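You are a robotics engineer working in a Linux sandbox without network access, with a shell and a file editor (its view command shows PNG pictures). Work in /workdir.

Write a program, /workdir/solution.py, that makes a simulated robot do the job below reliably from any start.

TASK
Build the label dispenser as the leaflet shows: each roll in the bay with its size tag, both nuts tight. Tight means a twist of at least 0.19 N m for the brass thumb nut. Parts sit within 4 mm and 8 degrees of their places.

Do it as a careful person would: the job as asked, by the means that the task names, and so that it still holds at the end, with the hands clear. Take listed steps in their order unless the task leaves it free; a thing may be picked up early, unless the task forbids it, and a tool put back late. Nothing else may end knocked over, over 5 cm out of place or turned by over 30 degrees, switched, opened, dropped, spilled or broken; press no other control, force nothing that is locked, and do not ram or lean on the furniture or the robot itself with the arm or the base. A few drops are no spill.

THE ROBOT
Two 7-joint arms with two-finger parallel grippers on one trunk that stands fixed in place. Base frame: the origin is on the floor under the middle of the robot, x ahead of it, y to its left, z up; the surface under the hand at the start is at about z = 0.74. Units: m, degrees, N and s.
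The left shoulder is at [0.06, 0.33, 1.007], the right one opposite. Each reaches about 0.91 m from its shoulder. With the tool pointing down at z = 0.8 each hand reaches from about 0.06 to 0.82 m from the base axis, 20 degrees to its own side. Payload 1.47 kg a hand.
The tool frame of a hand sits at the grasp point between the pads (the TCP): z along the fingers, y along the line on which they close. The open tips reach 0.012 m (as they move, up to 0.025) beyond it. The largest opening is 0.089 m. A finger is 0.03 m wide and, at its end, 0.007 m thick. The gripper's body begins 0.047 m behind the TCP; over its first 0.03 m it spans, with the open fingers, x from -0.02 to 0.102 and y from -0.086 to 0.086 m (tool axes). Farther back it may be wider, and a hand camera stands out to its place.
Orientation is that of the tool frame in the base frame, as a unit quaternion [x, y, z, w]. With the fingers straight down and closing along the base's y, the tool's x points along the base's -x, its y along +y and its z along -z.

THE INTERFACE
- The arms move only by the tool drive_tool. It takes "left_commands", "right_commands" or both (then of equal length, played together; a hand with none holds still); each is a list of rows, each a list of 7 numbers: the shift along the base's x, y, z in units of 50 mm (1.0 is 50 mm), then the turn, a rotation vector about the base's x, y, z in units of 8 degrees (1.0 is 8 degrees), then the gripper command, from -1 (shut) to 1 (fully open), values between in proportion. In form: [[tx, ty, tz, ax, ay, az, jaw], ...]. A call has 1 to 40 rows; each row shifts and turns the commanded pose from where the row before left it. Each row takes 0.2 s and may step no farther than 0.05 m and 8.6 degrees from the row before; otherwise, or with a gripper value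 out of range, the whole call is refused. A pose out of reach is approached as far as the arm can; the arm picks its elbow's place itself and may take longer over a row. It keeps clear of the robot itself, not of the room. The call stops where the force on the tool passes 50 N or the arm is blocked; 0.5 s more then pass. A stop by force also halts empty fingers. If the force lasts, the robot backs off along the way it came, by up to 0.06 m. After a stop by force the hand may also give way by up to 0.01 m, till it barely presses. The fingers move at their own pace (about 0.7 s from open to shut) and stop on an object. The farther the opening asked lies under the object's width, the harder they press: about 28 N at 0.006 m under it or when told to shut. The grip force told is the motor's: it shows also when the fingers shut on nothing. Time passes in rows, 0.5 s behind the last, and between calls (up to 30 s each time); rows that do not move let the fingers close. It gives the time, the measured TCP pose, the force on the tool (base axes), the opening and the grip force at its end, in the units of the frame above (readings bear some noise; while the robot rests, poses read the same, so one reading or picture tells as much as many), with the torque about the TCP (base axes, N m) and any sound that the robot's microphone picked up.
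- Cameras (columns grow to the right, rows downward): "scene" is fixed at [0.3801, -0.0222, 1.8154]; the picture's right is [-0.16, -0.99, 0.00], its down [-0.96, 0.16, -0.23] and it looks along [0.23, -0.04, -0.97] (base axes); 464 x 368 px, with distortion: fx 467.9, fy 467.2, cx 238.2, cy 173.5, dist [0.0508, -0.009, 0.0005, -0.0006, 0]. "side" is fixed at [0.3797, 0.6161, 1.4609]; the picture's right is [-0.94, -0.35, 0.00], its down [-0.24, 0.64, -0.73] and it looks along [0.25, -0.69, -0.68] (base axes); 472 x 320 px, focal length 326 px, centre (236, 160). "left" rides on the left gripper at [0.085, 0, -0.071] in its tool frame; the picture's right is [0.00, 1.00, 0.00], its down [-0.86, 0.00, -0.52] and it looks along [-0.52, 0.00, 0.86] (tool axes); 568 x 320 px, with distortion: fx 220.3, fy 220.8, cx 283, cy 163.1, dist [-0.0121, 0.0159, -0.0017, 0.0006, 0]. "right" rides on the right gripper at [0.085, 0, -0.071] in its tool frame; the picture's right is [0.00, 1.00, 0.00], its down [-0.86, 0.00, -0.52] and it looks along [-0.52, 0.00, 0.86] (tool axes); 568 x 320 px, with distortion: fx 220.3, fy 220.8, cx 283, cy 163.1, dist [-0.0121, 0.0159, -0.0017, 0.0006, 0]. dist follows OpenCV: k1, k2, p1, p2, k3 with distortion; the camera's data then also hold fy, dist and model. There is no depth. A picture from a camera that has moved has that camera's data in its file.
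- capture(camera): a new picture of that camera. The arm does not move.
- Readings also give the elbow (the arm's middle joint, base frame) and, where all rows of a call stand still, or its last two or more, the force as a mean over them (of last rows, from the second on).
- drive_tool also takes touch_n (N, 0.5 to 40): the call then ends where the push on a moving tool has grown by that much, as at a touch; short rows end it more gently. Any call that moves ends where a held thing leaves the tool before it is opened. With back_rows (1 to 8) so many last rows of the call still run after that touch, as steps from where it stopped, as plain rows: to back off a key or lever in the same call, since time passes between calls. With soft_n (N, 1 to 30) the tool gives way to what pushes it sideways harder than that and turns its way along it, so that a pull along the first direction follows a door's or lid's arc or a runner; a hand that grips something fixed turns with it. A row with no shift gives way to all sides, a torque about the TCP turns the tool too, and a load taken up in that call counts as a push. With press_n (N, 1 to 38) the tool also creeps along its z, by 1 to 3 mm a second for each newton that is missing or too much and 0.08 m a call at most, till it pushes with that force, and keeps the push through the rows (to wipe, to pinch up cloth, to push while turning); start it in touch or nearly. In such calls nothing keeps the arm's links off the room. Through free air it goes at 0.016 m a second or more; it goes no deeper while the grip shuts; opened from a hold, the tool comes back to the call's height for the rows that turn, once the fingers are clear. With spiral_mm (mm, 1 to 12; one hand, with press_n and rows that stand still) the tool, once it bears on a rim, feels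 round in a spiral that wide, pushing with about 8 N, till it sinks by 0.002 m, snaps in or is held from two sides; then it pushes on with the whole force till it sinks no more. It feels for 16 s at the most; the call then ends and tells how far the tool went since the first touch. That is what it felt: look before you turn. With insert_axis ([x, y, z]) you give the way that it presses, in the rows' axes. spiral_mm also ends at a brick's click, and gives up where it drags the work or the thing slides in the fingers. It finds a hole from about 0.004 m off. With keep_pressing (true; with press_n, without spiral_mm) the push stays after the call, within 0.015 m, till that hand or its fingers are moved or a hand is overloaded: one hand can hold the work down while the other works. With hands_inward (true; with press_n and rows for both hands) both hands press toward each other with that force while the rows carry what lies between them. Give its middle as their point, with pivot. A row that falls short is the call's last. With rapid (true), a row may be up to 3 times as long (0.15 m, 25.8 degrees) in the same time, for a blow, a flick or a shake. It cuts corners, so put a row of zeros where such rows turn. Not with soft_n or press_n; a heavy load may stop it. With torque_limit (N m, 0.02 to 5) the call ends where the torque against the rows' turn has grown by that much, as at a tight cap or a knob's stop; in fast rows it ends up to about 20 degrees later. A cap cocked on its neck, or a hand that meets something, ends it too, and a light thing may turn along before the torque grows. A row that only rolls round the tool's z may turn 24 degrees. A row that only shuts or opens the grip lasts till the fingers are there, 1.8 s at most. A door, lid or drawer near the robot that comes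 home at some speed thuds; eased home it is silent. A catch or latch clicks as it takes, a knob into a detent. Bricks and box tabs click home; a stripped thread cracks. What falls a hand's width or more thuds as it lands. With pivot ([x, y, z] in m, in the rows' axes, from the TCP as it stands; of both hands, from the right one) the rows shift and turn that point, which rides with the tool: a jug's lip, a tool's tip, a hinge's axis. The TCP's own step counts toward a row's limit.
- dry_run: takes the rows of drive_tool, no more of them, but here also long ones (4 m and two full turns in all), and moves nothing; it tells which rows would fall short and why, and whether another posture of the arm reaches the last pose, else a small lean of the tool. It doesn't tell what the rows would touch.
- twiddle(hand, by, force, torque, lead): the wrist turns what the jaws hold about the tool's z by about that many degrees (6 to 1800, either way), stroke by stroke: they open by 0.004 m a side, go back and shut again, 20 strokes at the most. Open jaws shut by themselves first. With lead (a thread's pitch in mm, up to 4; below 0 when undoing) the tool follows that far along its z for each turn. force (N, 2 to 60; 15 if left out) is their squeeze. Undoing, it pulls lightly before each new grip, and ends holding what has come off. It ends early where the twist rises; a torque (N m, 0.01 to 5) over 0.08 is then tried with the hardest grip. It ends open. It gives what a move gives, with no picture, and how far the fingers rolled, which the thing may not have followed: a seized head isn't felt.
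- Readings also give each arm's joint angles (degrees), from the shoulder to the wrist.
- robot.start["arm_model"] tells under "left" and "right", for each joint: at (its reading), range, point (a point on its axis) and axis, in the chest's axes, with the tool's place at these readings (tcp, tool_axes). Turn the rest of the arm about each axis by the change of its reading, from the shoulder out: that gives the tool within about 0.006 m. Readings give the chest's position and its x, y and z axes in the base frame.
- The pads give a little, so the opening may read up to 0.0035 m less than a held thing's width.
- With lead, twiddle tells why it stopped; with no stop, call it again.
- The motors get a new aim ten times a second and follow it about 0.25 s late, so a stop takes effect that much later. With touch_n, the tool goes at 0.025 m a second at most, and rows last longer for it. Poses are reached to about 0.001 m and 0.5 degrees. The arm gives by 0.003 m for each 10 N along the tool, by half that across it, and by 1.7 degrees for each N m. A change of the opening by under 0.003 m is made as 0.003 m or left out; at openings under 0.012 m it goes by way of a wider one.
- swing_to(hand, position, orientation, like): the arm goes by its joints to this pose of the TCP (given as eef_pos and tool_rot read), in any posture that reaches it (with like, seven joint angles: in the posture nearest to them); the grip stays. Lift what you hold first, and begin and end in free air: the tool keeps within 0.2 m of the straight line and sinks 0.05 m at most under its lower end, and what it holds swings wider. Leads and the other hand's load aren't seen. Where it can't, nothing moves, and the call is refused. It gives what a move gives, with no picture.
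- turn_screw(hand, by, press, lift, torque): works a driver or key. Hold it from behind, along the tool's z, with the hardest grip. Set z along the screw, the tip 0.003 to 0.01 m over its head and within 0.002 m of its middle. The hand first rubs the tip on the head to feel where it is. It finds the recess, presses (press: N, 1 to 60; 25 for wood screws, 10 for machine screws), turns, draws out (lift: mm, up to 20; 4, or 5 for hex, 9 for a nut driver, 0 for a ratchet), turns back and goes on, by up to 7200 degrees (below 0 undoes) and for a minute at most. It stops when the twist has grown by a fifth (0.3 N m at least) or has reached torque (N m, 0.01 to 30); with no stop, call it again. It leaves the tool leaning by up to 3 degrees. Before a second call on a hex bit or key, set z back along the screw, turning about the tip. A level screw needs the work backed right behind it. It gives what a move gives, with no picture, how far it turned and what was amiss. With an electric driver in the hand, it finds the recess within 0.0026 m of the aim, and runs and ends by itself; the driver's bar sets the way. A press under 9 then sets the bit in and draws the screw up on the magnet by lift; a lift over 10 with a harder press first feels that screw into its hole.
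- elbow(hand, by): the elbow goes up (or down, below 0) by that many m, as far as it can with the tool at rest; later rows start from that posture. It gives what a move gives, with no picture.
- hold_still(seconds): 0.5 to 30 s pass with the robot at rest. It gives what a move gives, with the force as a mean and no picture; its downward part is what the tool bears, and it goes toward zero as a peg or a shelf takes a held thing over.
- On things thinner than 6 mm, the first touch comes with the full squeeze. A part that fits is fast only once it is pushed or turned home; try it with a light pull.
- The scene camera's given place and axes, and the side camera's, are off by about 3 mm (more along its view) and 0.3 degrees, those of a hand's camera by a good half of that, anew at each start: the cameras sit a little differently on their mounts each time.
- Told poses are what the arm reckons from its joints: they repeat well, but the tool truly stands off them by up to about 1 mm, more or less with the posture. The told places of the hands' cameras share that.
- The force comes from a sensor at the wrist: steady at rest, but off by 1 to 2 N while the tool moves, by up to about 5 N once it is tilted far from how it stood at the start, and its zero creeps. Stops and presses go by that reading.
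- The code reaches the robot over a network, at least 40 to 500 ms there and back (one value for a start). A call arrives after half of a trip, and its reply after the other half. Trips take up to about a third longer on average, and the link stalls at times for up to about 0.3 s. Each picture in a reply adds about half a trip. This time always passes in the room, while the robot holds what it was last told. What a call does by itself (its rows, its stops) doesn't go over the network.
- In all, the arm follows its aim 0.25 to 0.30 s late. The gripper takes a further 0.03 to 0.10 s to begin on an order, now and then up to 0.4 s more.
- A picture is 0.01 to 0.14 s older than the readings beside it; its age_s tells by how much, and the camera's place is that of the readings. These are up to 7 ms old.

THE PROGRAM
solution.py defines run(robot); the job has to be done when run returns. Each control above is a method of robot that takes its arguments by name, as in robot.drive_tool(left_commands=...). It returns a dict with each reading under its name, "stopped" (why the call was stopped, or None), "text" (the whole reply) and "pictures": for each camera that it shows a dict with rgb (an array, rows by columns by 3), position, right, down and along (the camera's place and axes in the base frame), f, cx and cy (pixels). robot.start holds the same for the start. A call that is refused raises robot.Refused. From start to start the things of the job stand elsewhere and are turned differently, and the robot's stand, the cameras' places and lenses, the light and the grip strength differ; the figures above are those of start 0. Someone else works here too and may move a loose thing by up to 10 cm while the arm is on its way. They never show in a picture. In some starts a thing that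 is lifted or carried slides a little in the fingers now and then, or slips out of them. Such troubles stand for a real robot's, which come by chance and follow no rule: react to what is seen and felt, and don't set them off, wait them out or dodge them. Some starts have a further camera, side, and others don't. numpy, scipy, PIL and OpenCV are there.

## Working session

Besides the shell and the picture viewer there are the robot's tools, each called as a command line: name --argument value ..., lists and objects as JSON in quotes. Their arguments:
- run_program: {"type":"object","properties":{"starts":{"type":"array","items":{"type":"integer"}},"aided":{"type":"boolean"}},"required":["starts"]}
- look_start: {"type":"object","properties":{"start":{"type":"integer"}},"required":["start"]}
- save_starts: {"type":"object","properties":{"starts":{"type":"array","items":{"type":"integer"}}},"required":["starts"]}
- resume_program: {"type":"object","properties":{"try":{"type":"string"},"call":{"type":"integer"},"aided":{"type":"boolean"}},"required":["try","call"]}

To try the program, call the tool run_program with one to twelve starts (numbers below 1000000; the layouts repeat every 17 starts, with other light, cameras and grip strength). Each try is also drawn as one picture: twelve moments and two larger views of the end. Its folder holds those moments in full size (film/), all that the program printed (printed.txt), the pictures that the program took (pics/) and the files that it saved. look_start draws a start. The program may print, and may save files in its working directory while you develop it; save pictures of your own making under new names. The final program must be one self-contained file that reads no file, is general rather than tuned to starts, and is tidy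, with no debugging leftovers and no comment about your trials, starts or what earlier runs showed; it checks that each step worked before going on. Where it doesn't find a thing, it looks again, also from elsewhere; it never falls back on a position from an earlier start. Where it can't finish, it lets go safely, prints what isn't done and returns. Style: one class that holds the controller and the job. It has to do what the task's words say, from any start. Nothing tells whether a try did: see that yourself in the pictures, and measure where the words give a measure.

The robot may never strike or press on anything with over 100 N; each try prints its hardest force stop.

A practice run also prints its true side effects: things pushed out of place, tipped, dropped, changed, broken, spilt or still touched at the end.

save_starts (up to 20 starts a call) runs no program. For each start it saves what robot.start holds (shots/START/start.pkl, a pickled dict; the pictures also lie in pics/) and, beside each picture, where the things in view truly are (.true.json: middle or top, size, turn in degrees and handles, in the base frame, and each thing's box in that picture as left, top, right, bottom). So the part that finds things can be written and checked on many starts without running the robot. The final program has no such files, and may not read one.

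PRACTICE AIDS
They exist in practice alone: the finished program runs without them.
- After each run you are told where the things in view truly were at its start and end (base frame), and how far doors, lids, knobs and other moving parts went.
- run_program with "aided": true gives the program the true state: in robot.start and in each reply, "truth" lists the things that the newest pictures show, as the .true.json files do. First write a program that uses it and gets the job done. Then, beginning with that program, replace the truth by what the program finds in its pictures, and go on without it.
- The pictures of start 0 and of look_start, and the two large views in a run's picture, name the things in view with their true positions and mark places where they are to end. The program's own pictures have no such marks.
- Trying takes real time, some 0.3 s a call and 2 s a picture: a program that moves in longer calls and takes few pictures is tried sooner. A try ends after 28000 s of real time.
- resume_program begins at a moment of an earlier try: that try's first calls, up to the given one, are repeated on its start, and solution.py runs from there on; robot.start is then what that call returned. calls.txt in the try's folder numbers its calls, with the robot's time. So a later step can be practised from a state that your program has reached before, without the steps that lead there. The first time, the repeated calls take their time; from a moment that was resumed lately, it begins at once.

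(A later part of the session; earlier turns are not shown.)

```bash
cd /workdir && cat src/d_parts.py && head -40 src/a_geom.py
```

```text
# ---------------------------------------------------------------- the kit (sizes in mm)

DIRECTIONS = np.array([[np.sqrt(1 - z * z) * np.cos(2.4 * k), np.sqrt(1 - z * z) * np.sin(2.4 * k), z]
                       for k, z in enumerate(np.linspace(-.99, .99, 100))])


def both(low, high):
    """A span and its mirror image."""
    return (low, high), (-high, -low)


def mirrored(outline):
    return outline, [(-a, b) for a, b in outline]


def make_base():
    pieces = [box((-94.6, 94.6), (-154.6, 154.6), (0, 8))]
    for y in (-134, -67, 0, 67, 134):
        pieces += [box(np.add(x, 33), np.add(w, y), (8, 21)) for x in both(39, 55) for w in both(3.5, 6.3)]
        pieces += [box(np.add(x, 33), (y - 6.3, y + 6.3), (8, 21)) for x in both(57.1, 59.6)]
    for y in (-100.5, -33.5, 33.5, 100.5):
        pieces += [box(np.add(x, -85.9), (y - 15.6, y + 15.6), (8, 15.5)) for x in both(3, 5.1)]
        pieces += [box((-91, -80.8), np.add(w, y), (8, 15.5)) for w in both(16.7, 18.6)]
    for y in (-140, 140):
        pieces += [cylinder(2, 8, 8, 20, (-57, y)), cylinder(2, 3, 20, 44.5, (-57, y))]
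    return make_kind('base', solid(pieces, step=4), 'slate', [np.eye(3)], [np.eye(3)], None, entry=0)


def grips(anchors, closing, width, depths, offsets=(0,), cost=0.):
    """Tool poses in a part's frame that shut along an axis on anchor points, from all sides.

    The anchor lies so deep behind the fingertips and so far off the pads' middle; the
    first of each choice is the best."""
    poses, costs = [], []
    for (i, anchor), (j, deep), offset, sign, a in product(
            enumerate(anchors), enumerate(depths), offsets, (1, -1), range(0, 360, 15)):
        z = turn(closing, a) @ np.roll(closing, 1)
        R = np.c_[np.cross(sign * closing, z), sign * closing, z]
        poses.append(pose((np.array(anchor) - R @ [offset, 0, fingertip(width) - deep]) * MM, R))
        costs.append(cost + .4 * i + .5 * j + .06 * abs(offset))
    return Record(poses=np.array(poses), costs=np.array(costs), widths=np.full(len(poses), width))


def joined(records):
    return Record(**{name: np.concatenate([vars(record)[name] for record in records]) for name in vars(records[0])})


def make_aspects(model, colours, colour):
    """For each of DIRECTIONS, the part's area and probes that show from there.

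    Two in three lie on the part and carry its colours; every third lies just outside its outline."""
    margin = min(2 * MM + .05 * model.radius, 6 * MM)
    points, wanted, areas = [], [], []
    for d in DIRECTIONS:
        flat = np.eye(3) - np.outer(d, d)
        facing = model.normals @ d
        on = np.flatnonzero((facing > min(.2, facing[colours >= 0].max() - .01)) & (colours >= 0))
        on = on[::len(on) // 400 + 1]
        hidden = blocked(model, d, model.skin[on])
        on = on[hidden <= hidden.all()]
        on = np.resize(on[spread_out(model.skin[on] @ flat, 64)], (32, 2))
        edges, tangents = contour(model, d)
        side = margin * unit(np.cross(tangents, d))
        off = np.vstack([edges + side, edges - side])[::len(edges) // 200 * 2 + 1]
        off = off[~blocked(model, d, 2 * off - d, .5 * margin)]
        off = off[np.resize(spread_out(off @ flat, 32), (32, 1))]
        points.append(np.concatenate([model.skin[on], off], 1).reshape(-1, 3))
        wanted.append(np.c_[colours[on], np.full(32, colour)].ravel())
        areas.append(np.maximum(facing, 0).sum() * (1.5 * model.step) ** 2)
    return Record(points=np.float32(points), colours=np.array(wanted), areas=np.array(areas))


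def make_kind(name, model, colour, symmetries, rests, holds, entry, drop=0., paint=None):
    """rests: turns in which the part can lie, the way it is built in first. holds: its usual grips, then those for
    when it has fallen. entry: how far it is lowered between its neighbours. drop: how far above its seat it is let go."""
    colour = COLOURS.index(colour)
    colours = np.full(len(model.skin), colour)
    if paint:
        colours = paint(model.skin / MM, model.normals, colours)
    chosen = np.random.default_rng(0).permutation(np.flatnonzero(colours >= 0))[:300]
    probes = Record(points=model.skin[chosen], normals=model.normals[chosen], colours=colours[chosen])
    return Record(name=name, model=model, colour=colour, probes=probes, aspects=make_aspects(model, colours, colour),
                  rests=rests, grips=holds and (holds[0], joined(holds)), width=holds and holds[0].widths[0], fallen=None,
                  symmetries=np.array([pose(rotation=R) for R in symmetries]), round=len(symmetries) > 8,
                  glossy=name == 'roller', threaded=name == 'nut', lettered=name.endswith('tag'),
                  entry=entry * MM, drop=drop * MM, length=np.eye(3)[np.ptp(model.corners, axis=0).argmax()])


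def make_kit():
    """The parts in the leaflet's order, each with its seat in the frame of the base."""
    same, crosswise, level = np.eye(3), turn(Z, 90), turn(X, 90)
    half = [same, turn(Z, 180)]
    spin = [turn(Z, a) for a in range(0, 360, 15)]
    flat = [same, level, level.T]
    tooth = [(28.7, -9.4), (55, -9.4), (55, 24), (52, 27), (31.4, 27), (28.7, 20.3)]
    middle = [(-19.3, -9.4), (19.3, -9.4), (19.3, 20.3), (16.6, 27), (-16.6, 27), (-19.3, 20.3)]
    bar = [(-55, 7.5), (55, 7.5), (55, 24), (52, 27), (-52, 27), (-55, 24)]
    notched = solid([box((-55, 55), (-2, 2), (-27, -9.4))] + [prism(1, edge, -2, 2) for edge in (middle, *mirrored(tooth))])
    holds = [grips([(0, 0, 10)], Y, 4, (12, 6)), grips([(42, 0, 15), (44, 0, -15), (0, 0, -17)], Y, 4, (10, 5), cost=.8),
             grips([(42, 0, 0), (0, 0, 0)], Z, 54, (2, 5), (0, 8, -8), cost=1)]
    cheek, lit = (make_kind('cheek', notched, colour, half, flat, holds, entry=13) for colour in ('black', 'dark'))
    cheek.fallen = lit  # its faces look grey once they are turned up to the light
    divider = make_kind(
        'divider', solid([prism(1, bar, -2, 2)] + [box(x, (-2, 2), (-27, 7.5)) for x in both(36.2, 55)]), 'orange', half, flat,
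        [grips([(0, 0, 17)], Y, 4, (10, 6)), grips([(38, 0, 17), (45, 0, -14)], Y, 4, (10, 5), cost=.8),
         grips([(45, 0, 0)], Z, 54, (2, 5), (0, 7, -7), cost=1), grips([(12, 0, 17.2)], Z, 19, (2, 5), (0, 6, -6), cost=1),
         grips([(45.6, 0, -14)], X, 19, (2, 5), (0, 6, -6), cost=1.4)], entry=30)
    roller = make_kind(
        'roller', solid([cylinder(2, 8, -129.7, 129.7), cylinder(2, 3.8, -143, 143)]), 'silver',
        [a @ b for a in (same, turn(X, 180)) for b in spin], [level],
        [grips([(0, 0, 0), (0, 0, 25)], Y, 16, (7,)), grips([(0, 0, z) for z in (0, 25, 50, 75)], Y, 16, (7, 3.5), cost=1)],
        entry=40)
    strip = solid([box((-152, 152), (-9, 9), (-2, 2))], [(2, (x, 0, z), 3.7) for x in (-140, 140) for z in (-2, 2)])
    spare = [grips([(x, 0, 0) for x in (0, 30, 60, 95, 130, 148)], Y, 18, (4.5, 2), cost=1),
             grips([(45, 0, 0), (90, 0, 0)], Z, 4, (7, 0), cost=1)]
    peel, brake = (make_kind(name, strip, colour, [a @ b for a in half for b in (same, turn(X, 180))], [same],
                             [grips([(0, 0, 0)], Y, 18, depths), *spare], entry=entry, drop=drop)
                   for name, colour, depths, entry, drop in (('silver strip', 'silver', (7, 4.5), 25, 0),
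                                                             ('red strip', 'red', (4.5, 3), 16, 4)))
    nut = make_kind(
        'nut', solid([cylinder(2, 12.3, -3.15, 8.25), cylinder(2, 8.9, -8.25, -3.15)],
                     [(2, (0, 0, z), 3) for z in (-8.25, 8.25)], step=1.5), 'brass', spin, [same, level, turn(X, 180)],
        [grips([(0, 0, 2.5)], Y, 26, (4.5, 2), (0, 6, -6, 10.5, -10.5)), grips([(0, 0, 0)], Z, 16, (4, 0), (0, 10, -10), cost=1)],
        entry=9, drop=6)
    seats = [(cheek, (33, y, 35), same) for y in (134, -134)]
    seats += [(roller, (x, 0, 30), level) for x in (57, 9)]
    seats += [(divider, (33, y, 35), same) for y in (67, 0, -67)]
    seats += [(peel, (-57, 0, 22), crosswise), (brake, (-57, 0, 27.2), crosswise)]
    seats += [(nut, (-57, y, 38.2), same) for y in (140, -140)]
    sizes = (('XL', 'green', 34, -100.5), ('L', 'red', 36, -33.5), ('M', 'blue', 38, 33.5), ('S', 'yellow', 32, 100.5))

    def lettered(points, normals, colours):
        return np.where((points[:, 2] < -8) | (np.abs(points[:, 0]) < 9) & (points[:, 2] < 12), -1, colours)

    holds = [grips([(0, 0, 8)], Y, 3, (8, 4)), grips([(0, 0, 0)], Y, 3, (0, -5, -9), (0, 10, -10), cost=.8)]
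    holds += [grips([(0, 0, 0)], axis, width, (1.5, 5), (0, 8, -8, 14, -14, 19, -19), cost=1) for axis, width in ((X, 30), (Z, 32))]
    for size, colour, _, y in sizes:
        tag = make_kind(size + ' tag', solid([box((-14.9, 14.9), (-1.5, 1.5), (-16, 15.8))], step=2), colour,
                        half, flat, holds, entry=8, paint=lettered)
        seats.append((tag, (-86.2, y, 24), crosswise))
    for size, colour, r, y in sizes:
        def paint(points, normals, colours, r=r):
            ring = np.abs(np.hypot(*points[:, :2].T) - (r + 11) / 2) < (r - 23) / 2
            printed = np.select([points[:, 2] < 10, points[:, 2] > 15], [COLOURS.index('print'), COLOURS.index('tint')], -1)
            return np.where(np.abs(normals[:, 2]) < .5, printed, np.where(ring, colours, -1))
        height = 30 + np.sqrt((r + 8) ** 2 - 24 ** 2)
        holds = [grips([(0, 0, 0)], Y, 2 * r, (9,)), grips([(0, 0, 0)], Y, 2 * r, (5,), (0, 12, -12, 24, -24), cost=1),
                 grips([(0, 0, 0)], Z, 58, (0, -14), cost=1)]
        roll = make_kind(size + ' roll', solid([cylinder(2, r, -29, 29)], [(2, (0, 0, z), 12.5) for z in (-29, 29)]),
                         colour, spin, [level, same, turn(X, 180)], holds, entry=62 - height + r, paint=paint)
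        seats.append((roll, (33, y, height), level))
    return [Record(kind=kind, seat=pose(np.array(at) * MM, R)) for kind, at, R in seats]


# ---------------------------------------------------------------- the hand (sizes in mm, tool frame)

def fingertip(opening):
    """How far the fingertips reach beyond the grasp point."""
    return np.sqrt(55 ** 2 - (opening / 2 - 9) ** 2) - 29.9


def finger_outline(half_width, tip, chamfer, length):
    side = [(half_width, tip - length), (half_width, tip - chamfer), (half_width - chamfer, tip)]
    return side + [(-x, z) for x, z in side[::-1]]


@cache
def hand_model(opening):
    """The gripper's solid, the part of it that its own camera sees, and points on fingers and body."""
    h, tip = opening / 2, fingertip(opening)
    fingers = [prism(1, finger_outline(16, tip, 2, 20), *y) for y in both(h, h + 7)]
    fingers += [box((-16, 16), y, (tip - 20, tip - 9)) for y in both(h, h + 8.5)]
    fingers += [box((-16, 16), y, (tip - 44, tip - 18.5)) for y in both(h, h + 12)]
    link = [(h + 4, tip - 40), (h + 18, tip - 40), (h + 42, tip - 60), (h + 42, -80), (min(h + 4, 12), -80),
            (min(h + 4, 12), -58)]
    palm = [prism(0, outline, -17, 17) for outline in mirrored(link)]
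    palm += [box((-21, 27), (-50, 50), (-80, -47)), box((-48, 36), (-52, 52), (-150, -77))]
    rest = [box((64, 104), (-18, 18), (-95, -51)), box((20, 80), (-8, 8), (-135, -85)), cylinder(2, 48, -290, -150)]
    fine, coarse = solid(fingers, step=3.5), solid(palm + rest, step=11)
    return Record(whole=solid(fingers + palm + rest, step=30), seen=solid(fingers + palm, step=30),
                  tips=fine.skin[fine.skin[:, 2] > (tip - .1) * MM],
                  fingers=np.vstack([fine.points, fine.skin]), body=np.vstack([coarse.points, coarse.skin]))


def slides_on(model, tool, opening):
    """Whether a hand can come along its fingers to a pose, given in a part's frame, without meeting the part."""
    points = apply(inverse(tool), model.points)
    return depth(hand_model(opening).whole, np.vstack([points + back * Z for back in (0, .008, .016, .025)])).min() > 0


def hands_clear(first, first_width, second, second_width, spare=2.5 * MM):
    """Whether two hands with these grips on one part stay apart, also as they open and as either draws back."""
    one, two = (hand_model(int(np.clip(width + 12, 15, 89))) for width in (first_width, second_width))
    for near, far, T in ((one, two, inverse(first) @ second), (two, one, inverse(second) @ first)):
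        for back in (0, .02, .05):
            for points, margin in ((far.fingers[::3], spare), (far.body[::2], spare + 5 * MM)):
                if depth(near.whole, apply(T, points - back * Z)).min() < margin:
                    return False
    return depth(hand_model(first_width).whole, apply(inverse(first) @ second, two.fingers[::3])).min() > spare


def fingertip_model(opening):
    """The fingers' ends as they show in the hand's own picture."""
    h, tip = opening / 2, fingertip(opening) - 1.75
    return solid([prism(1, finger_outline(14.6, tip - .3, 1.8, 36), *y) for y in both(h, h + 1.5)] +
                 [prism(1, finger_outline(16.05, tip, 2, 36), *y) for y in both(h + 1.5, h + 6.5)], step=1.5)


# The leaflet leans back behind the base.
LEAFLET = solid([prism(1, [(115, 0), (380, 0), (380, 300)], -190, 210)], step=200)
from functools import cache
from itertools import product
from types import SimpleNamespace as Record

import cv2
import numpy as np
from scipy.spatial.transform import Rotation

MM = 1e-3
DEG = np.pi / 180
X, Y, Z = np.eye(3)

# Colours are told apart in the plane of log(red / green) and log(green / blue).
# Each paint fills a sector of it: angles in degrees, then least and greatest distance from grey.
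PAINTS = {'red': (-5, 33, .36, 2), 'orange': (34, 62, .6, 2), 'wood': (50, 70, .28, .58), 'brass': (62, 81, .58, 1.3),
          'yellow': (74, 92, .7, 2), 'green': (100, 148, .3, 2), 'blue': (200, 252, .29, 2)}
WOOD_HUE, TABLE_HUE = (.2, .37), (.02, .08)
COLOURS = [*PAINTS, 'black', 'dark', 'silver', 'print', 'tint', 'slate']


# ---------------------------------------------------------------- poses

def turn(axis, degrees):
    """Rotation matrix about a unit axis."""
    return cv2.Rodrigues(np.asarray(axis, float) * degrees * DEG)[0]


def pose(position=(0, 0, 0), rotation=None):
    T = np.eye(4)
    T[:3, 3] = position
    if rotation is not None:
        T[:3, :3] = rotation
    return T


def inverse(T):
    return pose(-T[:3, :3].T @ T[:3, 3], T[:3, :3].T)


def apply(T, points):
```

```bash
cd /workdir && cat src/g_motion.py
```

```text
# ---------------------------------------------------------------- the controller and the job

HANDS = ('left', 'right')
OTHER = dict(zip(HANDS, HANDS[::-1]))
WIDEST = 89  # mm between the open fingers
TWIST = .26  # N m on a tight nut
PITCH = 1.  # mm
STANDOFF = .16  # from where a hand comes in to take a part over from the other
# Ways to fit the hand in, the best first: play of each finger, margin beside it and room under it (mm), then a toll.
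FITS = ((6, 4, 1, 0), (3, 4, 1, .6), (6, 2, -1.2, 1.3), (3, 2, -1.2, 1.8), (2, 1, -1.2, 3))
LENS = np.array([85, 0, -70.7]) * MM  # a hand camera's place in its tool frame
LINK = solid([cylinder(2, 75, -40, 380)], step=100)
STAND = solid([box((-200, 165), (-465, 465), (650, 745)), box((-100, 50), (-80, 80), (0, 650))] +
              [cylinder(2, 68, 745, 1000, (60, y)) for y in (330, -330)], step=100)


def downward(yaw, pitch=0.):
    """Tool orientation: fingers down, camera towards the robot; then pitched away from the camera and yawed."""
    return turn(Z, yaw) @ turn(Y, -pitch) @ np.diag([-1., 1, -1])


class Setback(Exception):
    """A step did not go as planned; it can be tried again."""


class Assembler:
    """Drives the robot, keeps track of where the parts are and builds the dispenser."""

    def __init__(self, robot):
        self.robot = robot
        self.state = dict(robot.start)
        self.rng = np.random.default_rng(0)
        chest = pose(self.state['chest position'], Rotation.from_matrix(np.array(self.state['chest axes']).T).as_matrix())
        self.arms = {hand: make_arm(self.state['arm_model'][hand], chest) for hand in HANDS}
        self.jaw = {hand: WIDEST for hand in HANDS}
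        self.held = dict.fromkeys(HANDS)
        self.cast = {}
        self.mount = {camera: np.eye(4) for camera in (*HANDS, 'scene')}
        self.drift = {camera: np.zeros(3) for camera in self.mount}
        self.misreadings, self.lens = {}, {}
        for hand in HANDS:
            camera = camera_pose(self.state['pictures'][hand])
            self.lens[hand] = pose(LENS, self.reading(hand)[:3, :3].T @ camera[:3, :3])
            self.misreadings[hand] = [camera[:3, 3] - apply(self.reading(hand), LENS)]
        self.table = .74
        self.parked = {hand: arm_balls(arm, postures(arm, self.parking(hand))[0])[0] for hand, arm in self.arms.items()}
        self.base = Record(kind=make_base(), pose=None)
        self.parts = make_kit()
        for part in self.parts:
            part.pose, part.seen, part.hold, part.width, part.done = None, None, None, 0, False
        self.boards, self.rough = np.zeros((2, *MAP_SIZE), np.float32)
        self.wood, self.bare = np.ones(MAP_SIZE // 4, np.uint8), np.zeros(MAP_SIZE // 4, np.uint8)
        self.maps, self.failed = {}, []

    # ------------------------------------------------------------ readings

    def note(self, reply):
        self.state.update(reply)
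        for hand, part in self.held.items():
            if part:
                part.pose = self.tool(hand) @ part.hold
        return reply

    def reading(self, hand):
        return pose(self.state[hand + '_eef_pos'], Rotation.from_quat(self.state[hand + '_tool_rot']).as_matrix())

    def tool(self, hand):
        """A tool's pose: its reading, corrected by what the pictures have shown."""
        return shifted(self.reading(hand), np.median(self.misreadings[hand][-15:], 0) + self.drift[hand])

    def joints(self, hand):
        return np.array(self.state[hand + '_joint angles'])

    def opening(self, hand):
        return min(self.state[hand + '_opening'] / MM, WIDEST)

    def hand(self, hand):
        return hand_model(int(round(self.opening(hand))))

    # ------------------------------------------------------------ what stands in the way

    def lying(self, but=()):
        """The parts that are known to be on the table or in the dispenser."""
        return [p for p in self.parts if p.pose is not None and p.hold is None and not any(p is q for q in but)]

    def shapes(self, but=()):
        return [(p.kind.model, p.pose, .5 * MM) for p in self.lying(but)]

    def ground(self, margin, but=(), wary=False):
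        """Height map, grown by a margin (mm).

        A wary one also allows for holders, for things beside the kit and for loose parts that get moved."""
        parts = self.lying(but) + [self.base] * (self.base.pose is not None)
        key = (wary, b''.join(p.pose.tobytes() for p in parts), self.boards.sum())
        if key not in self.maps:
            ground = self.boards + np.float32(self.table)
            if wary:
                ground[:] = self.table + .11
                if parts:
                    i, j = cells(np.vstack([apply(p.pose, p.kind.model.corners) for p in parts]))
                    ground[:i.max() + 30, max(j.min() - 70, 0):j.max() + 70] = self.table + .025
                for part in (p for p in self.lying(but) if not p.done):
                    corners = apply(part.pose, part.kind.model.corners)
                    i, j = cells(corners)
                    window = ground[max(i.min() - 85, 0):i.max() + 85, max(j.min() - 85, 0):j.max() + 85]
                    window[:] = np.maximum(window, min(corners[:, 2].max(), self.table + .09))
            for part in parts:
                stamp(ground, part.kind.model, part.pose)
            if self.base.pose is not None:
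                stamp(ground, LEAFLET, self.base.pose)
            self.maps = dict(list(self.maps.items())[-2:])
            self.maps[key] = {0: ground}
        levels = self.maps[key]
        if margin not in levels:
            levels[margin] = widened(levels[0], margin)
        return levels[margin]

    def load(self, hand, step):
        """Points (tool frame) on what a hand holds."""
        part = self.held[hand]
        if not part:
            return np.zeros((0, 3))
        points = apply(part.hold, np.vstack([part.kind.model.points, part.kind.model.skin]))
        return points[np.unique(np.round(points / step), axis=0, return_index=True)[1]]

    def in_free_air(self, hand, tools, spare=0.):
        """Which tool poses keep the hand, as it is or opened, and its load well above everything."""
        models = [self.hand(hand)] + [hand_model(WIDEST)] * (not self.held[hand])
        points = np.vstack([m.fingers[::4] for m in models] + [models[-1].body, self.load(hand, 12 * MM)])
        return headroom(self.ground(16, wary=True), tools, points) > 12 * MM + spare

    def arm_gap(self, hand, joints):
        """For rows of joint angles, how far the arm is from the other one."""
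        other = OTHER[hand]
        balls = arm_balls(self.arms[other], self.joints(other)[None], self.load(other, .03))[0]
        if self.held[other]:  # it is about to go down
            balls = np.vstack([balls, balls - [0, 0, self.held[other].kind.entry + .015, 0]])
        return ball_gap(arm_balls(self.arms[hand], joints, self.load(hand, .03)), balls)

    # ------------------------------------------------------------ moving

    def drive(self, hand, target=None, opening=None, step=.03, wait=1, **guard):
        """A straight move and a change of the opening (mm). Tells why it stopped early, if it did."""
        if opening is not None:
            self.jaw[hand] = opening
        jaw = float(np.clip(2 * self.jaw[hand] / WIDEST - 1, -1, 1))
        rows = [[0.] * 6 + [jaw]] * wait
        if target is not None:
            error = gap(self.tool(hand), target)
            count = int(np.clip(max(np.linalg.norm(error[:3]) / step, np.linalg.norm(error[3:]) / (6 * DEG)) + 1, 1, 40 - wait))
            rows = [[*map(float, error / count / np.repeat([.05, 8 * DEG], 3)), jaw]] * count + rows
        return self.note(self.robot.drive_tool(**{hand + '_commands': rows}, **guard))['stopped']

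    def glide(self, hand, target, exact=False, **how):
        """A straight move through free air."""
        for _ in range(3):
            stopped = self.drive(hand, target, **how)
            if stopped:
                raise Setback(stopped)
            if np.linalg.norm(gap(self.tool(hand), target)[:3]) < (.45 * MM if exact else 3 * MM):
                return
        if np.linalg.norm(gap(self.tool(hand), target)[:3]) > 3 * MM:
            raise Setback('the arm falls short')

    def unwind(self, hand, position):
        """Shifts a hand a little way, while its wrist turns back from the end of its range."""
        joints = self.joints(hand)
        axis = forward(self.arms[hand], joints[None])[2][0, 6]
        back = turn(axis, np.clip(joints[6], -120, 120) - joints[6])
        self.glide(hand, pose(position, back @ self.tool(hand)[:3, :3]), step=.002)

    def free_path(self, hand, start, end, spare):
        """The joint angles along a swing; None if it leaves the free air."""
        path = np.linspace(start, end, int(np.abs(end - start).max() / 2.5) + 2)
        return path if self.in_free_air(hand, forward(self.arms[hand], path)[0], spare).all() else None

    def swing(self, hand, target, joints):
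        """A move by the joints, in legs short enough to stay on the path that is checked. False if it can't be made."""
        start = self.joints(hand)
        if self.free_path(hand, start, joints, -.008) is None:
            return False
        legs = int(np.abs(joints - start)[:6].max() / 60) + 1
        path = np.linspace(start, joints, legs + 1)[1:]
        target = shifted(target, (self.reading(hand) - self.tool(hand))[:3, 3])
        for T, like in zip([*forward(self.arms[hand], path)[0][:-1], target], path):
            try:
                reply = self.robot.swing_to(hand=hand, position=T[:3, 3].tolist(), like=like.tolist(),
                                            orientation=Rotation.from_matrix(T[:3, :3]).as_quat().tolist())
            except self.robot.Refused:
                return False
            if self.note(reply)['stopped']:
                raise Setback(reply['stopped'])
        return True

    def route(self, hand, target, spare):
        """The shortest way to a pose of the form: straight up, a swing with height to spare, straight down."""
        arm, lifts = self.arms[hand], np.array([0, .025, .05, .08, .12, .16, .2, .25])
        ends = []
        for T, now in ((self.tool(hand), self.joints(hand)), (target, None)):
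            poses = np.array([shifted(T, lift * Z) for lift in lifts])
            joints, reached = postures(arm, poses, now)
            ends.append(Record(poses=poses, joints=joints, good=reached))
        up, down = ends
        up.joints[0], up.good[0] = self.joints(hand), True
        for end in ends:
            end.good = end.good & self.in_free_air(hand, end.poses, spare)
        pairs = product(np.flatnonzero(up.good), np.flatnonzero(down.good))
        for i, j in sorted(pairs, key=lambda pair: sum(pair) + np.count_nonzero(pair)):
            path = self.free_path(hand, up.joints[i], down.joints[j], spare)
            if path is not None:
                room = self.arm_gap(hand, np.vstack([up.joints[:i + 1], path, down.joints[:j + 1]]))
                return Record(up=up.poses[i] if i else None, over=down.poses[j], joints=down.joints[j], down=j > 0,
                              crowded=room.min() < min(.02, room[0] - .005))

    def travel(self, hand, target, down=True, yielding=False):
        """Takes a hand to a pose, or without down to the free air above it; higher ways are tried after a refusal.

        If the arms would come close, the other one goes aside first, or a yielding one backs away from it."""
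        other = OTHER[hand]
        for spare in (0, .02, .04, .08):
            way = self.route(hand, target, spare)
            if way and way.crowded:
                if yielding:
                    away = unit((self.tool(hand) - self.tool(other))[:3, 3] * [1, 1, 0])
                    self.glide(hand, shifted(self.tool(hand), .08 * away + .04 * Z))
                elif not self.held[other]:
                    self.park(other, yielding=True)
                way = self.route(hand, target, spare)
            if not way or way.crowded:
                break
            if way.up is not None:
                self.glide(hand, way.up)
            if self.swing(hand, way.over, way.joints):
                if way.down and down:
                    self.glide(hand, target)
                return
        self.failed.append(target)
        raise Setback('there is no free way for the %s hand' % hand)

    def parking(self, hand):
        """The pose in which a hand waits, out of the way."""
        side = np.sign(self.arms[hand].points[0, 1])
        return pose([.36, .54 * side, self.table + .25], downward(120 * side))

    def park(self, hand, yielding=False):
        if np.linalg.norm(gap(self.tool(hand), self.parking(hand))[:3]) > .01:
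            self.travel(hand, self.parking(hand), yielding=yielding)
```

```bash
cd /workdir && cat src/h_look.py; ls runs | tail -15; ls runs/026_start172
```

```text
    # ------------------------------------------------------------ looking

    def true_pose(self, view):
        return shifted(view.told, self.drift[view.camera]) @ self.mount[view.camera]

    def look(self, camera):
        """A new picture, with the robot's own parts noted as things that hide others."""
        picture = self.robot.capture(camera=camera)['pictures'][camera]
        if camera not in self.cast:
            self.cast[camera] = colour_cast(picture)
        view = make_view(picture, self.cast[camera])
        view.camera, view.table = camera, self.table
        view.pose = self.true_pose(view)
        if camera in HANDS:
            self.misreadings[camera].append(view.told[:3, 3] - apply(self.reading(camera), LENS))
        view.blockers.append((STAND, np.eye(4), 0))
        for hand in HANDS:
            own = hand == camera
            view.blockers.append((self.hand(hand).seen if own else self.hand(hand).whole, self.tool(hand), (1 if own else 2) * MM))
            points = forward(self.arms[hand], self.joints(hand)[None])[1][0]
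            for a, b in () if own else ((0, 3), (3, 5)):
                R = Rotation.align_vectors([points[b] - points[a]], [Z])[0].as_matrix()
                view.blockers.append((LINK, pose(points[a], R), 0))
        return view

    def viewpoints(self, hand, points, distance, hiding=(), earlier=(), facing=None):
        """Tool poses, the best first, from which a hand's camera sees points well.

        earlier: places that they were seen from; facing: a line to look along, if possible."""
        centre = points.mean(0)
        aim = self.lens[hand][:3, :3] @ unit(np.array([0, -.15, 1]))
        pitches, fars = ((-25, -5, 15, 35), (1, 1.3, 1.7)) if facing is None else ((15, 30, 45), (1, 1.25, 1.5, 1.8, 2.2))
        tools = np.array([pose(centre - R @ (self.lens[hand][:3, 3] + distance * far * aim), R) for far in fars
                          for R in (downward(yaw, pitch) for yaw in range(0, 360, 20) for pitch in pitches)])
        joints, good = postures(self.arms[hand], tools)
        good[good] = self.in_free_air(hand, tools[good])
        if self.held[OTHER[hand]]:
            good[good] = self.arm_gap(hand, joints[good]) > .04
        tools, joints = tools[good], joints[good]
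        eyes = (tools @ self.lens[hand])[:, :3, 3]
        lines = unit(eyes - centre)
        cost = np.linalg.norm(eyes - centre, axis=1) / distance * .7 + np.abs(joints - self.joints(hand)).sum(1) / 900
        for eye in earlier:
            cost += 6 * np.maximum(lines @ unit(eye - centre) - .6, 0)
        if facing is not None:
            cost += 2 * (1 - np.abs(lines @ facing))
        near = [(m, inverse(T), grow) for m, T, grow in hiding if np.linalg.norm(T[:3, 3] - centre) < m.radius + .25]
        order = cost.argsort()[:40]
        for k in order:
            hidden = np.zeros(len(points), bool)
            for model, back, grow in near + [(hand_model(WIDEST).seen, inverse(tools[k]), 2 * MM)]:
                hidden |= blocked(model, apply(back, eyes[k]), apply(back, points), grow)
            local = apply(inverse(tools[k] @ self.lens[hand]), points)
            hidden |= (np.abs(local[:, :2]) > local[:, 2:] * [1.2, .68]).any(1)
            cost[k] += 3 * hidden.mean()
        return tools[sorted(order, key=lambda k: cost[k])]

    def turn_to(self, hand, points, distance, **wishes):
        """Moves a hand to where its camera sees points."""
        for T in self.viewpoints(hand, points, distance, **wishes)[:6]:
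            try:
                self.travel(hand, T)
            except Setback:
                continue
            if self.jaw[hand] < WIDEST:
                self.drive(hand, opening=WIDEST)
            return
        raise Setback('the %s hand finds no place to look from' % hand)

    def look_at(self, hand, points, distance, **wishes):
        self.turn_to(hand, points, distance, **wishes)
        return self.look(hand)

    def nearer_hand(self, position):
        return min(HANDS, key=lambda hand: np.linalg.norm(position - self.arms[hand].points[0]))

    def rough_base(self, view):
        """The base's pose by one picture, if it shows there."""
        kind, masks = self.base.kind, [open_pixels(view, [])]
        spread = np.array([8 * MM, 8 * MM, 1e-6, 1e-6, 1e-6, 3 * DEG])
        guesses = resting_poses(kind, [view], masks, [self.table], ((.6, 0), (.3, .5)), self.rng)
        guesses = [T @ pose(rotation=turn(Z, a)) for T in best_poses(kind, [view], masks, guesses, spread, self.rng, 2)
                   for a in (0, 180)]
        fits = [refine(kind, [view], shaken(kind, [view], T, [], spread * .7, self.rng), [], spread) for T in guesses]
        fit = max(fits, key=lambda fit: fit.quality, default=None)
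        if fit and fit.colour > .6 and fit.edges > .55:
            return fit.pose

    def find_base(self):
        """Finds the base, from the scene camera or else from a hand, and looks at it closely with both hands."""
        for hand in HANDS:
            self.park(hand)
        self.base.pose = self.rough_base(self.look('scene'))
        for hand, y in product(HANDS, (0, .15, -.15)):
            if self.base.pose is None:
                self.base.pose = self.rough_base(self.look_at(hand, np.array([[.55, y, self.table]]), .3))
        if self.base.pose is None:
            raise Setback('the base is nowhere to be seen')
        corners = apply(self.base.pose, np.array(list(product((-.08, 0, .08), (-.14, 0, .14), (.01,)))))
        views = []
        for hand in HANDS[::-1]:
            for _ in range(3):
                views.append(self.look_at(hand, corners, .24, earlier=[v.pose[:3, 3] for v in views if v.camera == hand]))
        self.calibrate(views)
        return views

    def calibrate(self, views):
        """Fits the base's pose and the cameras' seats to the pictures of the base and of the fingers."""
        kind, fingers = self.base.kind, fingertip_model(self.opening('left'))
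        own = []
        for hand in HANDS:
            seat, eye = inverse(self.lens[hand]), self.lens[hand][:3, 3]
            keep = fingers.points[:, 2] > fingers.corners[:, 2].max() - 27 * MM
            keep &= ~blocked(fingers, eye, 2 * fingers.points - eye, -.25 * MM)
            terms = [(view, fingers.points[keep][k::2], fingers.tangents[keep][k::2])
                     for k, view in zip((0, 1, 0), (v for v in views if v.camera == hand))]
            x = align(terms, lambda x: [inverse(twist(x)) @ seat] * len(terms), [2 * MM] * 3 + [.17 * DEG] * 3,
                      (7, 6, 5, 4, 3, 3, 2, 2, 1.5, 1, 1, .7))[0]
            self.mount[hand] = twist(x)
            own += terms
        for view in views:
            view.pose = self.true_pose(view)

        spread = np.array([4 * MM, 4 * MM, 2 * MM, 1e-6, 1e-6, .7 * DEG])
        guesses = [shaken(kind, views, self.base.pose, [], spread * k, self.rng) for k in (1, 1.5, 2, 2)]
        fit = max((refine(kind, views, T, [], spread) for T in guesses), key=lambda fit: fit.edges)
        if fit.edges < .45:
            raise Setback('the base does not show clearly')

        terms = [(view, *visible_edges(view, kind.model, fit.pose, [], 2)) for view in views] + own

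        def unpack(x):
            return (nudged(fit.pose, x[:6]), dict(zip(HANDS, x[6:12].reshape(2, 3))),
                    {hand: self.mount[hand] @ twist(d) for hand, d in zip(HANDS, x[12:24].reshape(2, 6))})

        def transforms(x):
            base, drift, mount = unpack(x)
            cameras = [nudged(shifted(v.told, drift[v.camera]) @ mount[v.camera], d) for v, d in zip(views, x[24:].reshape(-1, 6))]
            return ([inverse(camera) @ base for camera in cameras] +
                    [inverse(self.lens[v.camera] @ mount[v.camera]) for v, _, _ in own])

        x = align(terms, transforms, np.r_[spread, [.5 * MM] * 6, ([1.5 * MM] * 3 + [.17 * DEG] * 3) * 2,
                                          ([.3 * MM] * 3 + [.035 * DEG] * 3) * len(views)])[0]
        self.base.pose, drift, mount = unpack(x)
        self.drift.update(drift)
        self.mount.update(mount)
        self.table = self.base.pose[2, 3]
        for view in views:
            view.pose = self.true_pose(view)

    def scan(self, areas, distance, rounds=2, views=()):
        """Pictures of areas (centre, half sizes) of the table, each from several sides."""
        new = []
        for centre, half in areas:
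            points = centre + np.array(list(product((-1, 0, 1), (-1, 0, 1), (0,)))) * [*half, 0]
            hand = self.nearer_hand(centre)
            earlier = [v.pose[:3, 3] for v in views if angle(v.pose[:3, 2], centre - v.pose[:3, 3]) < 25]
            for _ in range(rounds):
                try:
                    new.append(self.look_at(hand, points, distance, earlier=earlier))
                    earlier.append(new[-1].pose[:3, 3])
                except Setback:
                    break
        return new

    def follow_base(self):
        """Looks whether the base has been pushed. If so, it and what is built into it are noted in their new place."""
        kind, old, known = self.base.kind, self.base.pose, self.shapes()
        views = self.scan([(apply(old, [0, y, .01]), (.09, .07)) for y in (-.08, .08)], .24)
        spread = np.array([3 * MM, 3 * MM, 1e-6, 1e-6, 1e-6, DEG])
        guesses = [old] + [shaken(kind, views, old, known, spread * k, self.rng) for k in (1, 2, 4)]
        fit = max((refine(kind, views, T, known, spread) for T in guesses), key=lambda fit: fit.edges)
        if outline_gap(kind, fit.pose, old) > .6 * MM and fit.edges > judge(kind, views, old, known).edges + .03:
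            self.base.pose = fit.pose
            for part in self.lying():
                if part.done or np.linalg.norm(gap(part.pose, old @ part.seat)[:3]) < .012:
                    part.pose = fit.pose @ inverse(old) @ part.pose

    def table_areas(self):
        """The table round the base, in pieces that fit into one picture."""
        spots = [(x, y) for y in (-.3, .31) for x in (-.15, .03)] + [(-.17, 0)]
        return [(apply(self.base.pose, [x, y, .02]), (.1, .13)) for x, y in spots]

    def map_table(self, views):
        """Notes where the trays are, where table and trays are bare, and the rough spots where holders may stand."""
        x, y = np.meshgrid(*(np.arange(2, n, 4) + corner for n, corner in zip(MAP_SIZE, MAP_CORNER)), indexing='ij')
        middle, half = self.work_area()
        inside = (np.abs(x * MM - middle[0]) < half[0]) & (np.abs(y * MM - middle[1]) < half[1])
        points = np.c_[x[inside] * MM, y[inside] * MM, np.full(inside.sum(), self.table + 7 * MM)]
        known = [(model, T, 2 * MM) for model, T, _ in self.shapes() + self.fixed_shapes()]
        sums = np.zeros((3, len(points)))
        for view in views:
            rays = points - view.pose[:3, 3]
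            weight = np.maximum(-unit(rays)[:, 2] - .3, 0) / (rays ** 2).sum(1) * in_sight(view, points, known)
            pixels = project(view, apply(inverse(view.pose), points))
            slope = np.sqrt(sum(sample(image, pixels) ** 2 for image in view.slope).sum(1))
            sums += weight * [np.ones(len(points)), sample(view.colours[COLOURS.index('wood')], pixels) / 255, np.minimum(slope, .06)]
        seen = sums[0] > 1
        for grid, values in ((self.wood, sums[1] > .3 * sums[0]), (self.bare, sums[2] < .022 * sums[0])):
            grid[inside] = np.where(seen, values, grid[inside])
        tops = np.zeros(MAP_SIZE, np.float32)
        for part in self.lying():
            stamp(tops, part.kind.model, part.pose)
        self.wood[np.abs(tops[2::4, 2::4] - self.table) < 7 * MM] = 0  # what lies that low has no tray under it
        trays = cv2.morphologyEx(self.wood, cv2.MORPH_OPEN, np.ones((2, 2)))
        trays = cv2.morphologyEx(trays, cv2.MORPH_CLOSE, np.ones((5, 5)))
        self.boards = np.kron(trays, np.full((4, 4), 8 * MM, np.float32))
        self.rough = np.kron(cv2.morphologyEx(trays & ~self.bare, cv2.MORPH_OPEN, np.ones((3, 3))), np.ones((4, 4), np.float32))

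    # ------------------------------------------------------------ finding the parts

    def work_area(self):
        """Middle and half sizes of the table's part that the kit is spread over."""
        return apply(self.base.pose, -.02 * X), (.235, .59)

    def fixed_shapes(self):
        return [(self.base.kind.model, self.base.pose, .2 * MM), (LEAFLET, self.base.pose, 0)]

    def fit(self, part, views, T, spread, frame=np.eye(3), slide=.012):
        """Fits a part to the pictures, from a pose that is known within spread (along the frame's axes)."""
        kind, known = part.kind, self.shapes([part]) + self.fixed_shapes()
        views = [dulled(view) for view in views] if kind.glossy else views
        fits = []
        for start in (T, shaken(kind, views, T, known, spread, self.rng, frame)):
            if kind.model.radius > .1:
                start = slid(kind, views, refine(kind, views, start, known, spread, frame, ((2, 1.5, 1),)).pose, known, slide)
            fits.append(refine(kind, views, start, known, 2 * spread, frame))
        return max(fits, key=lambda fit: fit.quality)

    def fit_loose(self, part, views, T, slide=.012):
        """Fits a part that lies about; a round one is also tried the other way round."""
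        spread = loose_spread(part.kind)
        fit = self.fit(part, views, T, spread, slide=slide)
        if len(part.kind.symmetries) == 24:
            flipped = self.fit(part, views, fit.pose @ pose(rotation=turn(X, 180)), spread)
            return max(fit, flipped, key=lambda fit: fit.edges * fit.pattern)
        return fit

    def search(self, part, views, area=None):
        """The best fit for a part, leaving out what other parts account for; None if it doesn't show.

        Within a given area (middle, half sizes) it may have fallen: it can lean, and lie on the base."""
        fallen = area is not None
        kind = part.kind = fallen and part.kind.fallen or part.kind
        masks = [open_pixels(view, self.shapes([part]) + self.fixed_shapes()[fallen:]) for view in views]
        levels = self.table + np.array([0, 8, 8, 16] + [0, 8, 8, 21, 28, 38, 50, 62] * fallen) * MM
        tilt = fallen * min(35 * DEG, 25 * MM / kind.model.radius)
        guesses = resting_poses(kind, views, masks, levels, area or self.work_area(), self.rng, tilt)
        swing = min(25 * DEG, 8 * MM / kind.model.radius)
        spread = np.array([6 * MM, 6 * MM, 2 * MM, swing / 3, swing / 3, swing]) * ([1, 1, 2, 3, 3, 1] if fallen else 1)
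        guesses = list(best_poses(kind, views, masks, guesses, spread, self.rng, 5))
        if fallen:
            guesses += [T for T in (part.seen, self.seat(part)) if T is not None and (np.abs(T[:2, 3] - area[0][:2]) < area[1]).all()]
        best = None
        for T in guesses:
            fit = self.fit_loose(part, views, self.fit(part, views, T, spread / 2.5, slide=.045).pose if fallen else T, .045)
            if convincing(fit) and (not best or fit.quality > best.quality):
                best = fit
            if best and best.edges > .64 and best.colour > .6 and not fallen:
                break
        return best

    def survey(self):
        """Finds the base, the parts and the trays. What doesn't show is looked for again from other sides."""
        views = self.find_base()
        order = ('roll', 'red strip', 'divider', 'cheek', 'silver strip', 'roller', 'tag', 'nut')
        for rounds in (2, 1, 1):
            views += self.scan(self.table_areas(), .24, rounds, views)
            for name, part in product(order, self.parts):
                fit = part.kind.name.endswith(name) and part.pose is None and self.search(part, views)
                if fit:
                    part.pose = part.seen = fit.pose
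            if len(self.lying()) == len(self.parts):
                break
        self.map_table(views)
025_start146
025_start151
025_start155
026_start172
026_start174
026_start176
026_start177
026_start178
026_start179
026_start180
026_start181
026_start182
026_start183
026_start184
026_start185
calls.txt
film
film.png
log.txt
pics
printed.txt
shots.pkl
snaps.pkl
solution.py
start.pkl
```

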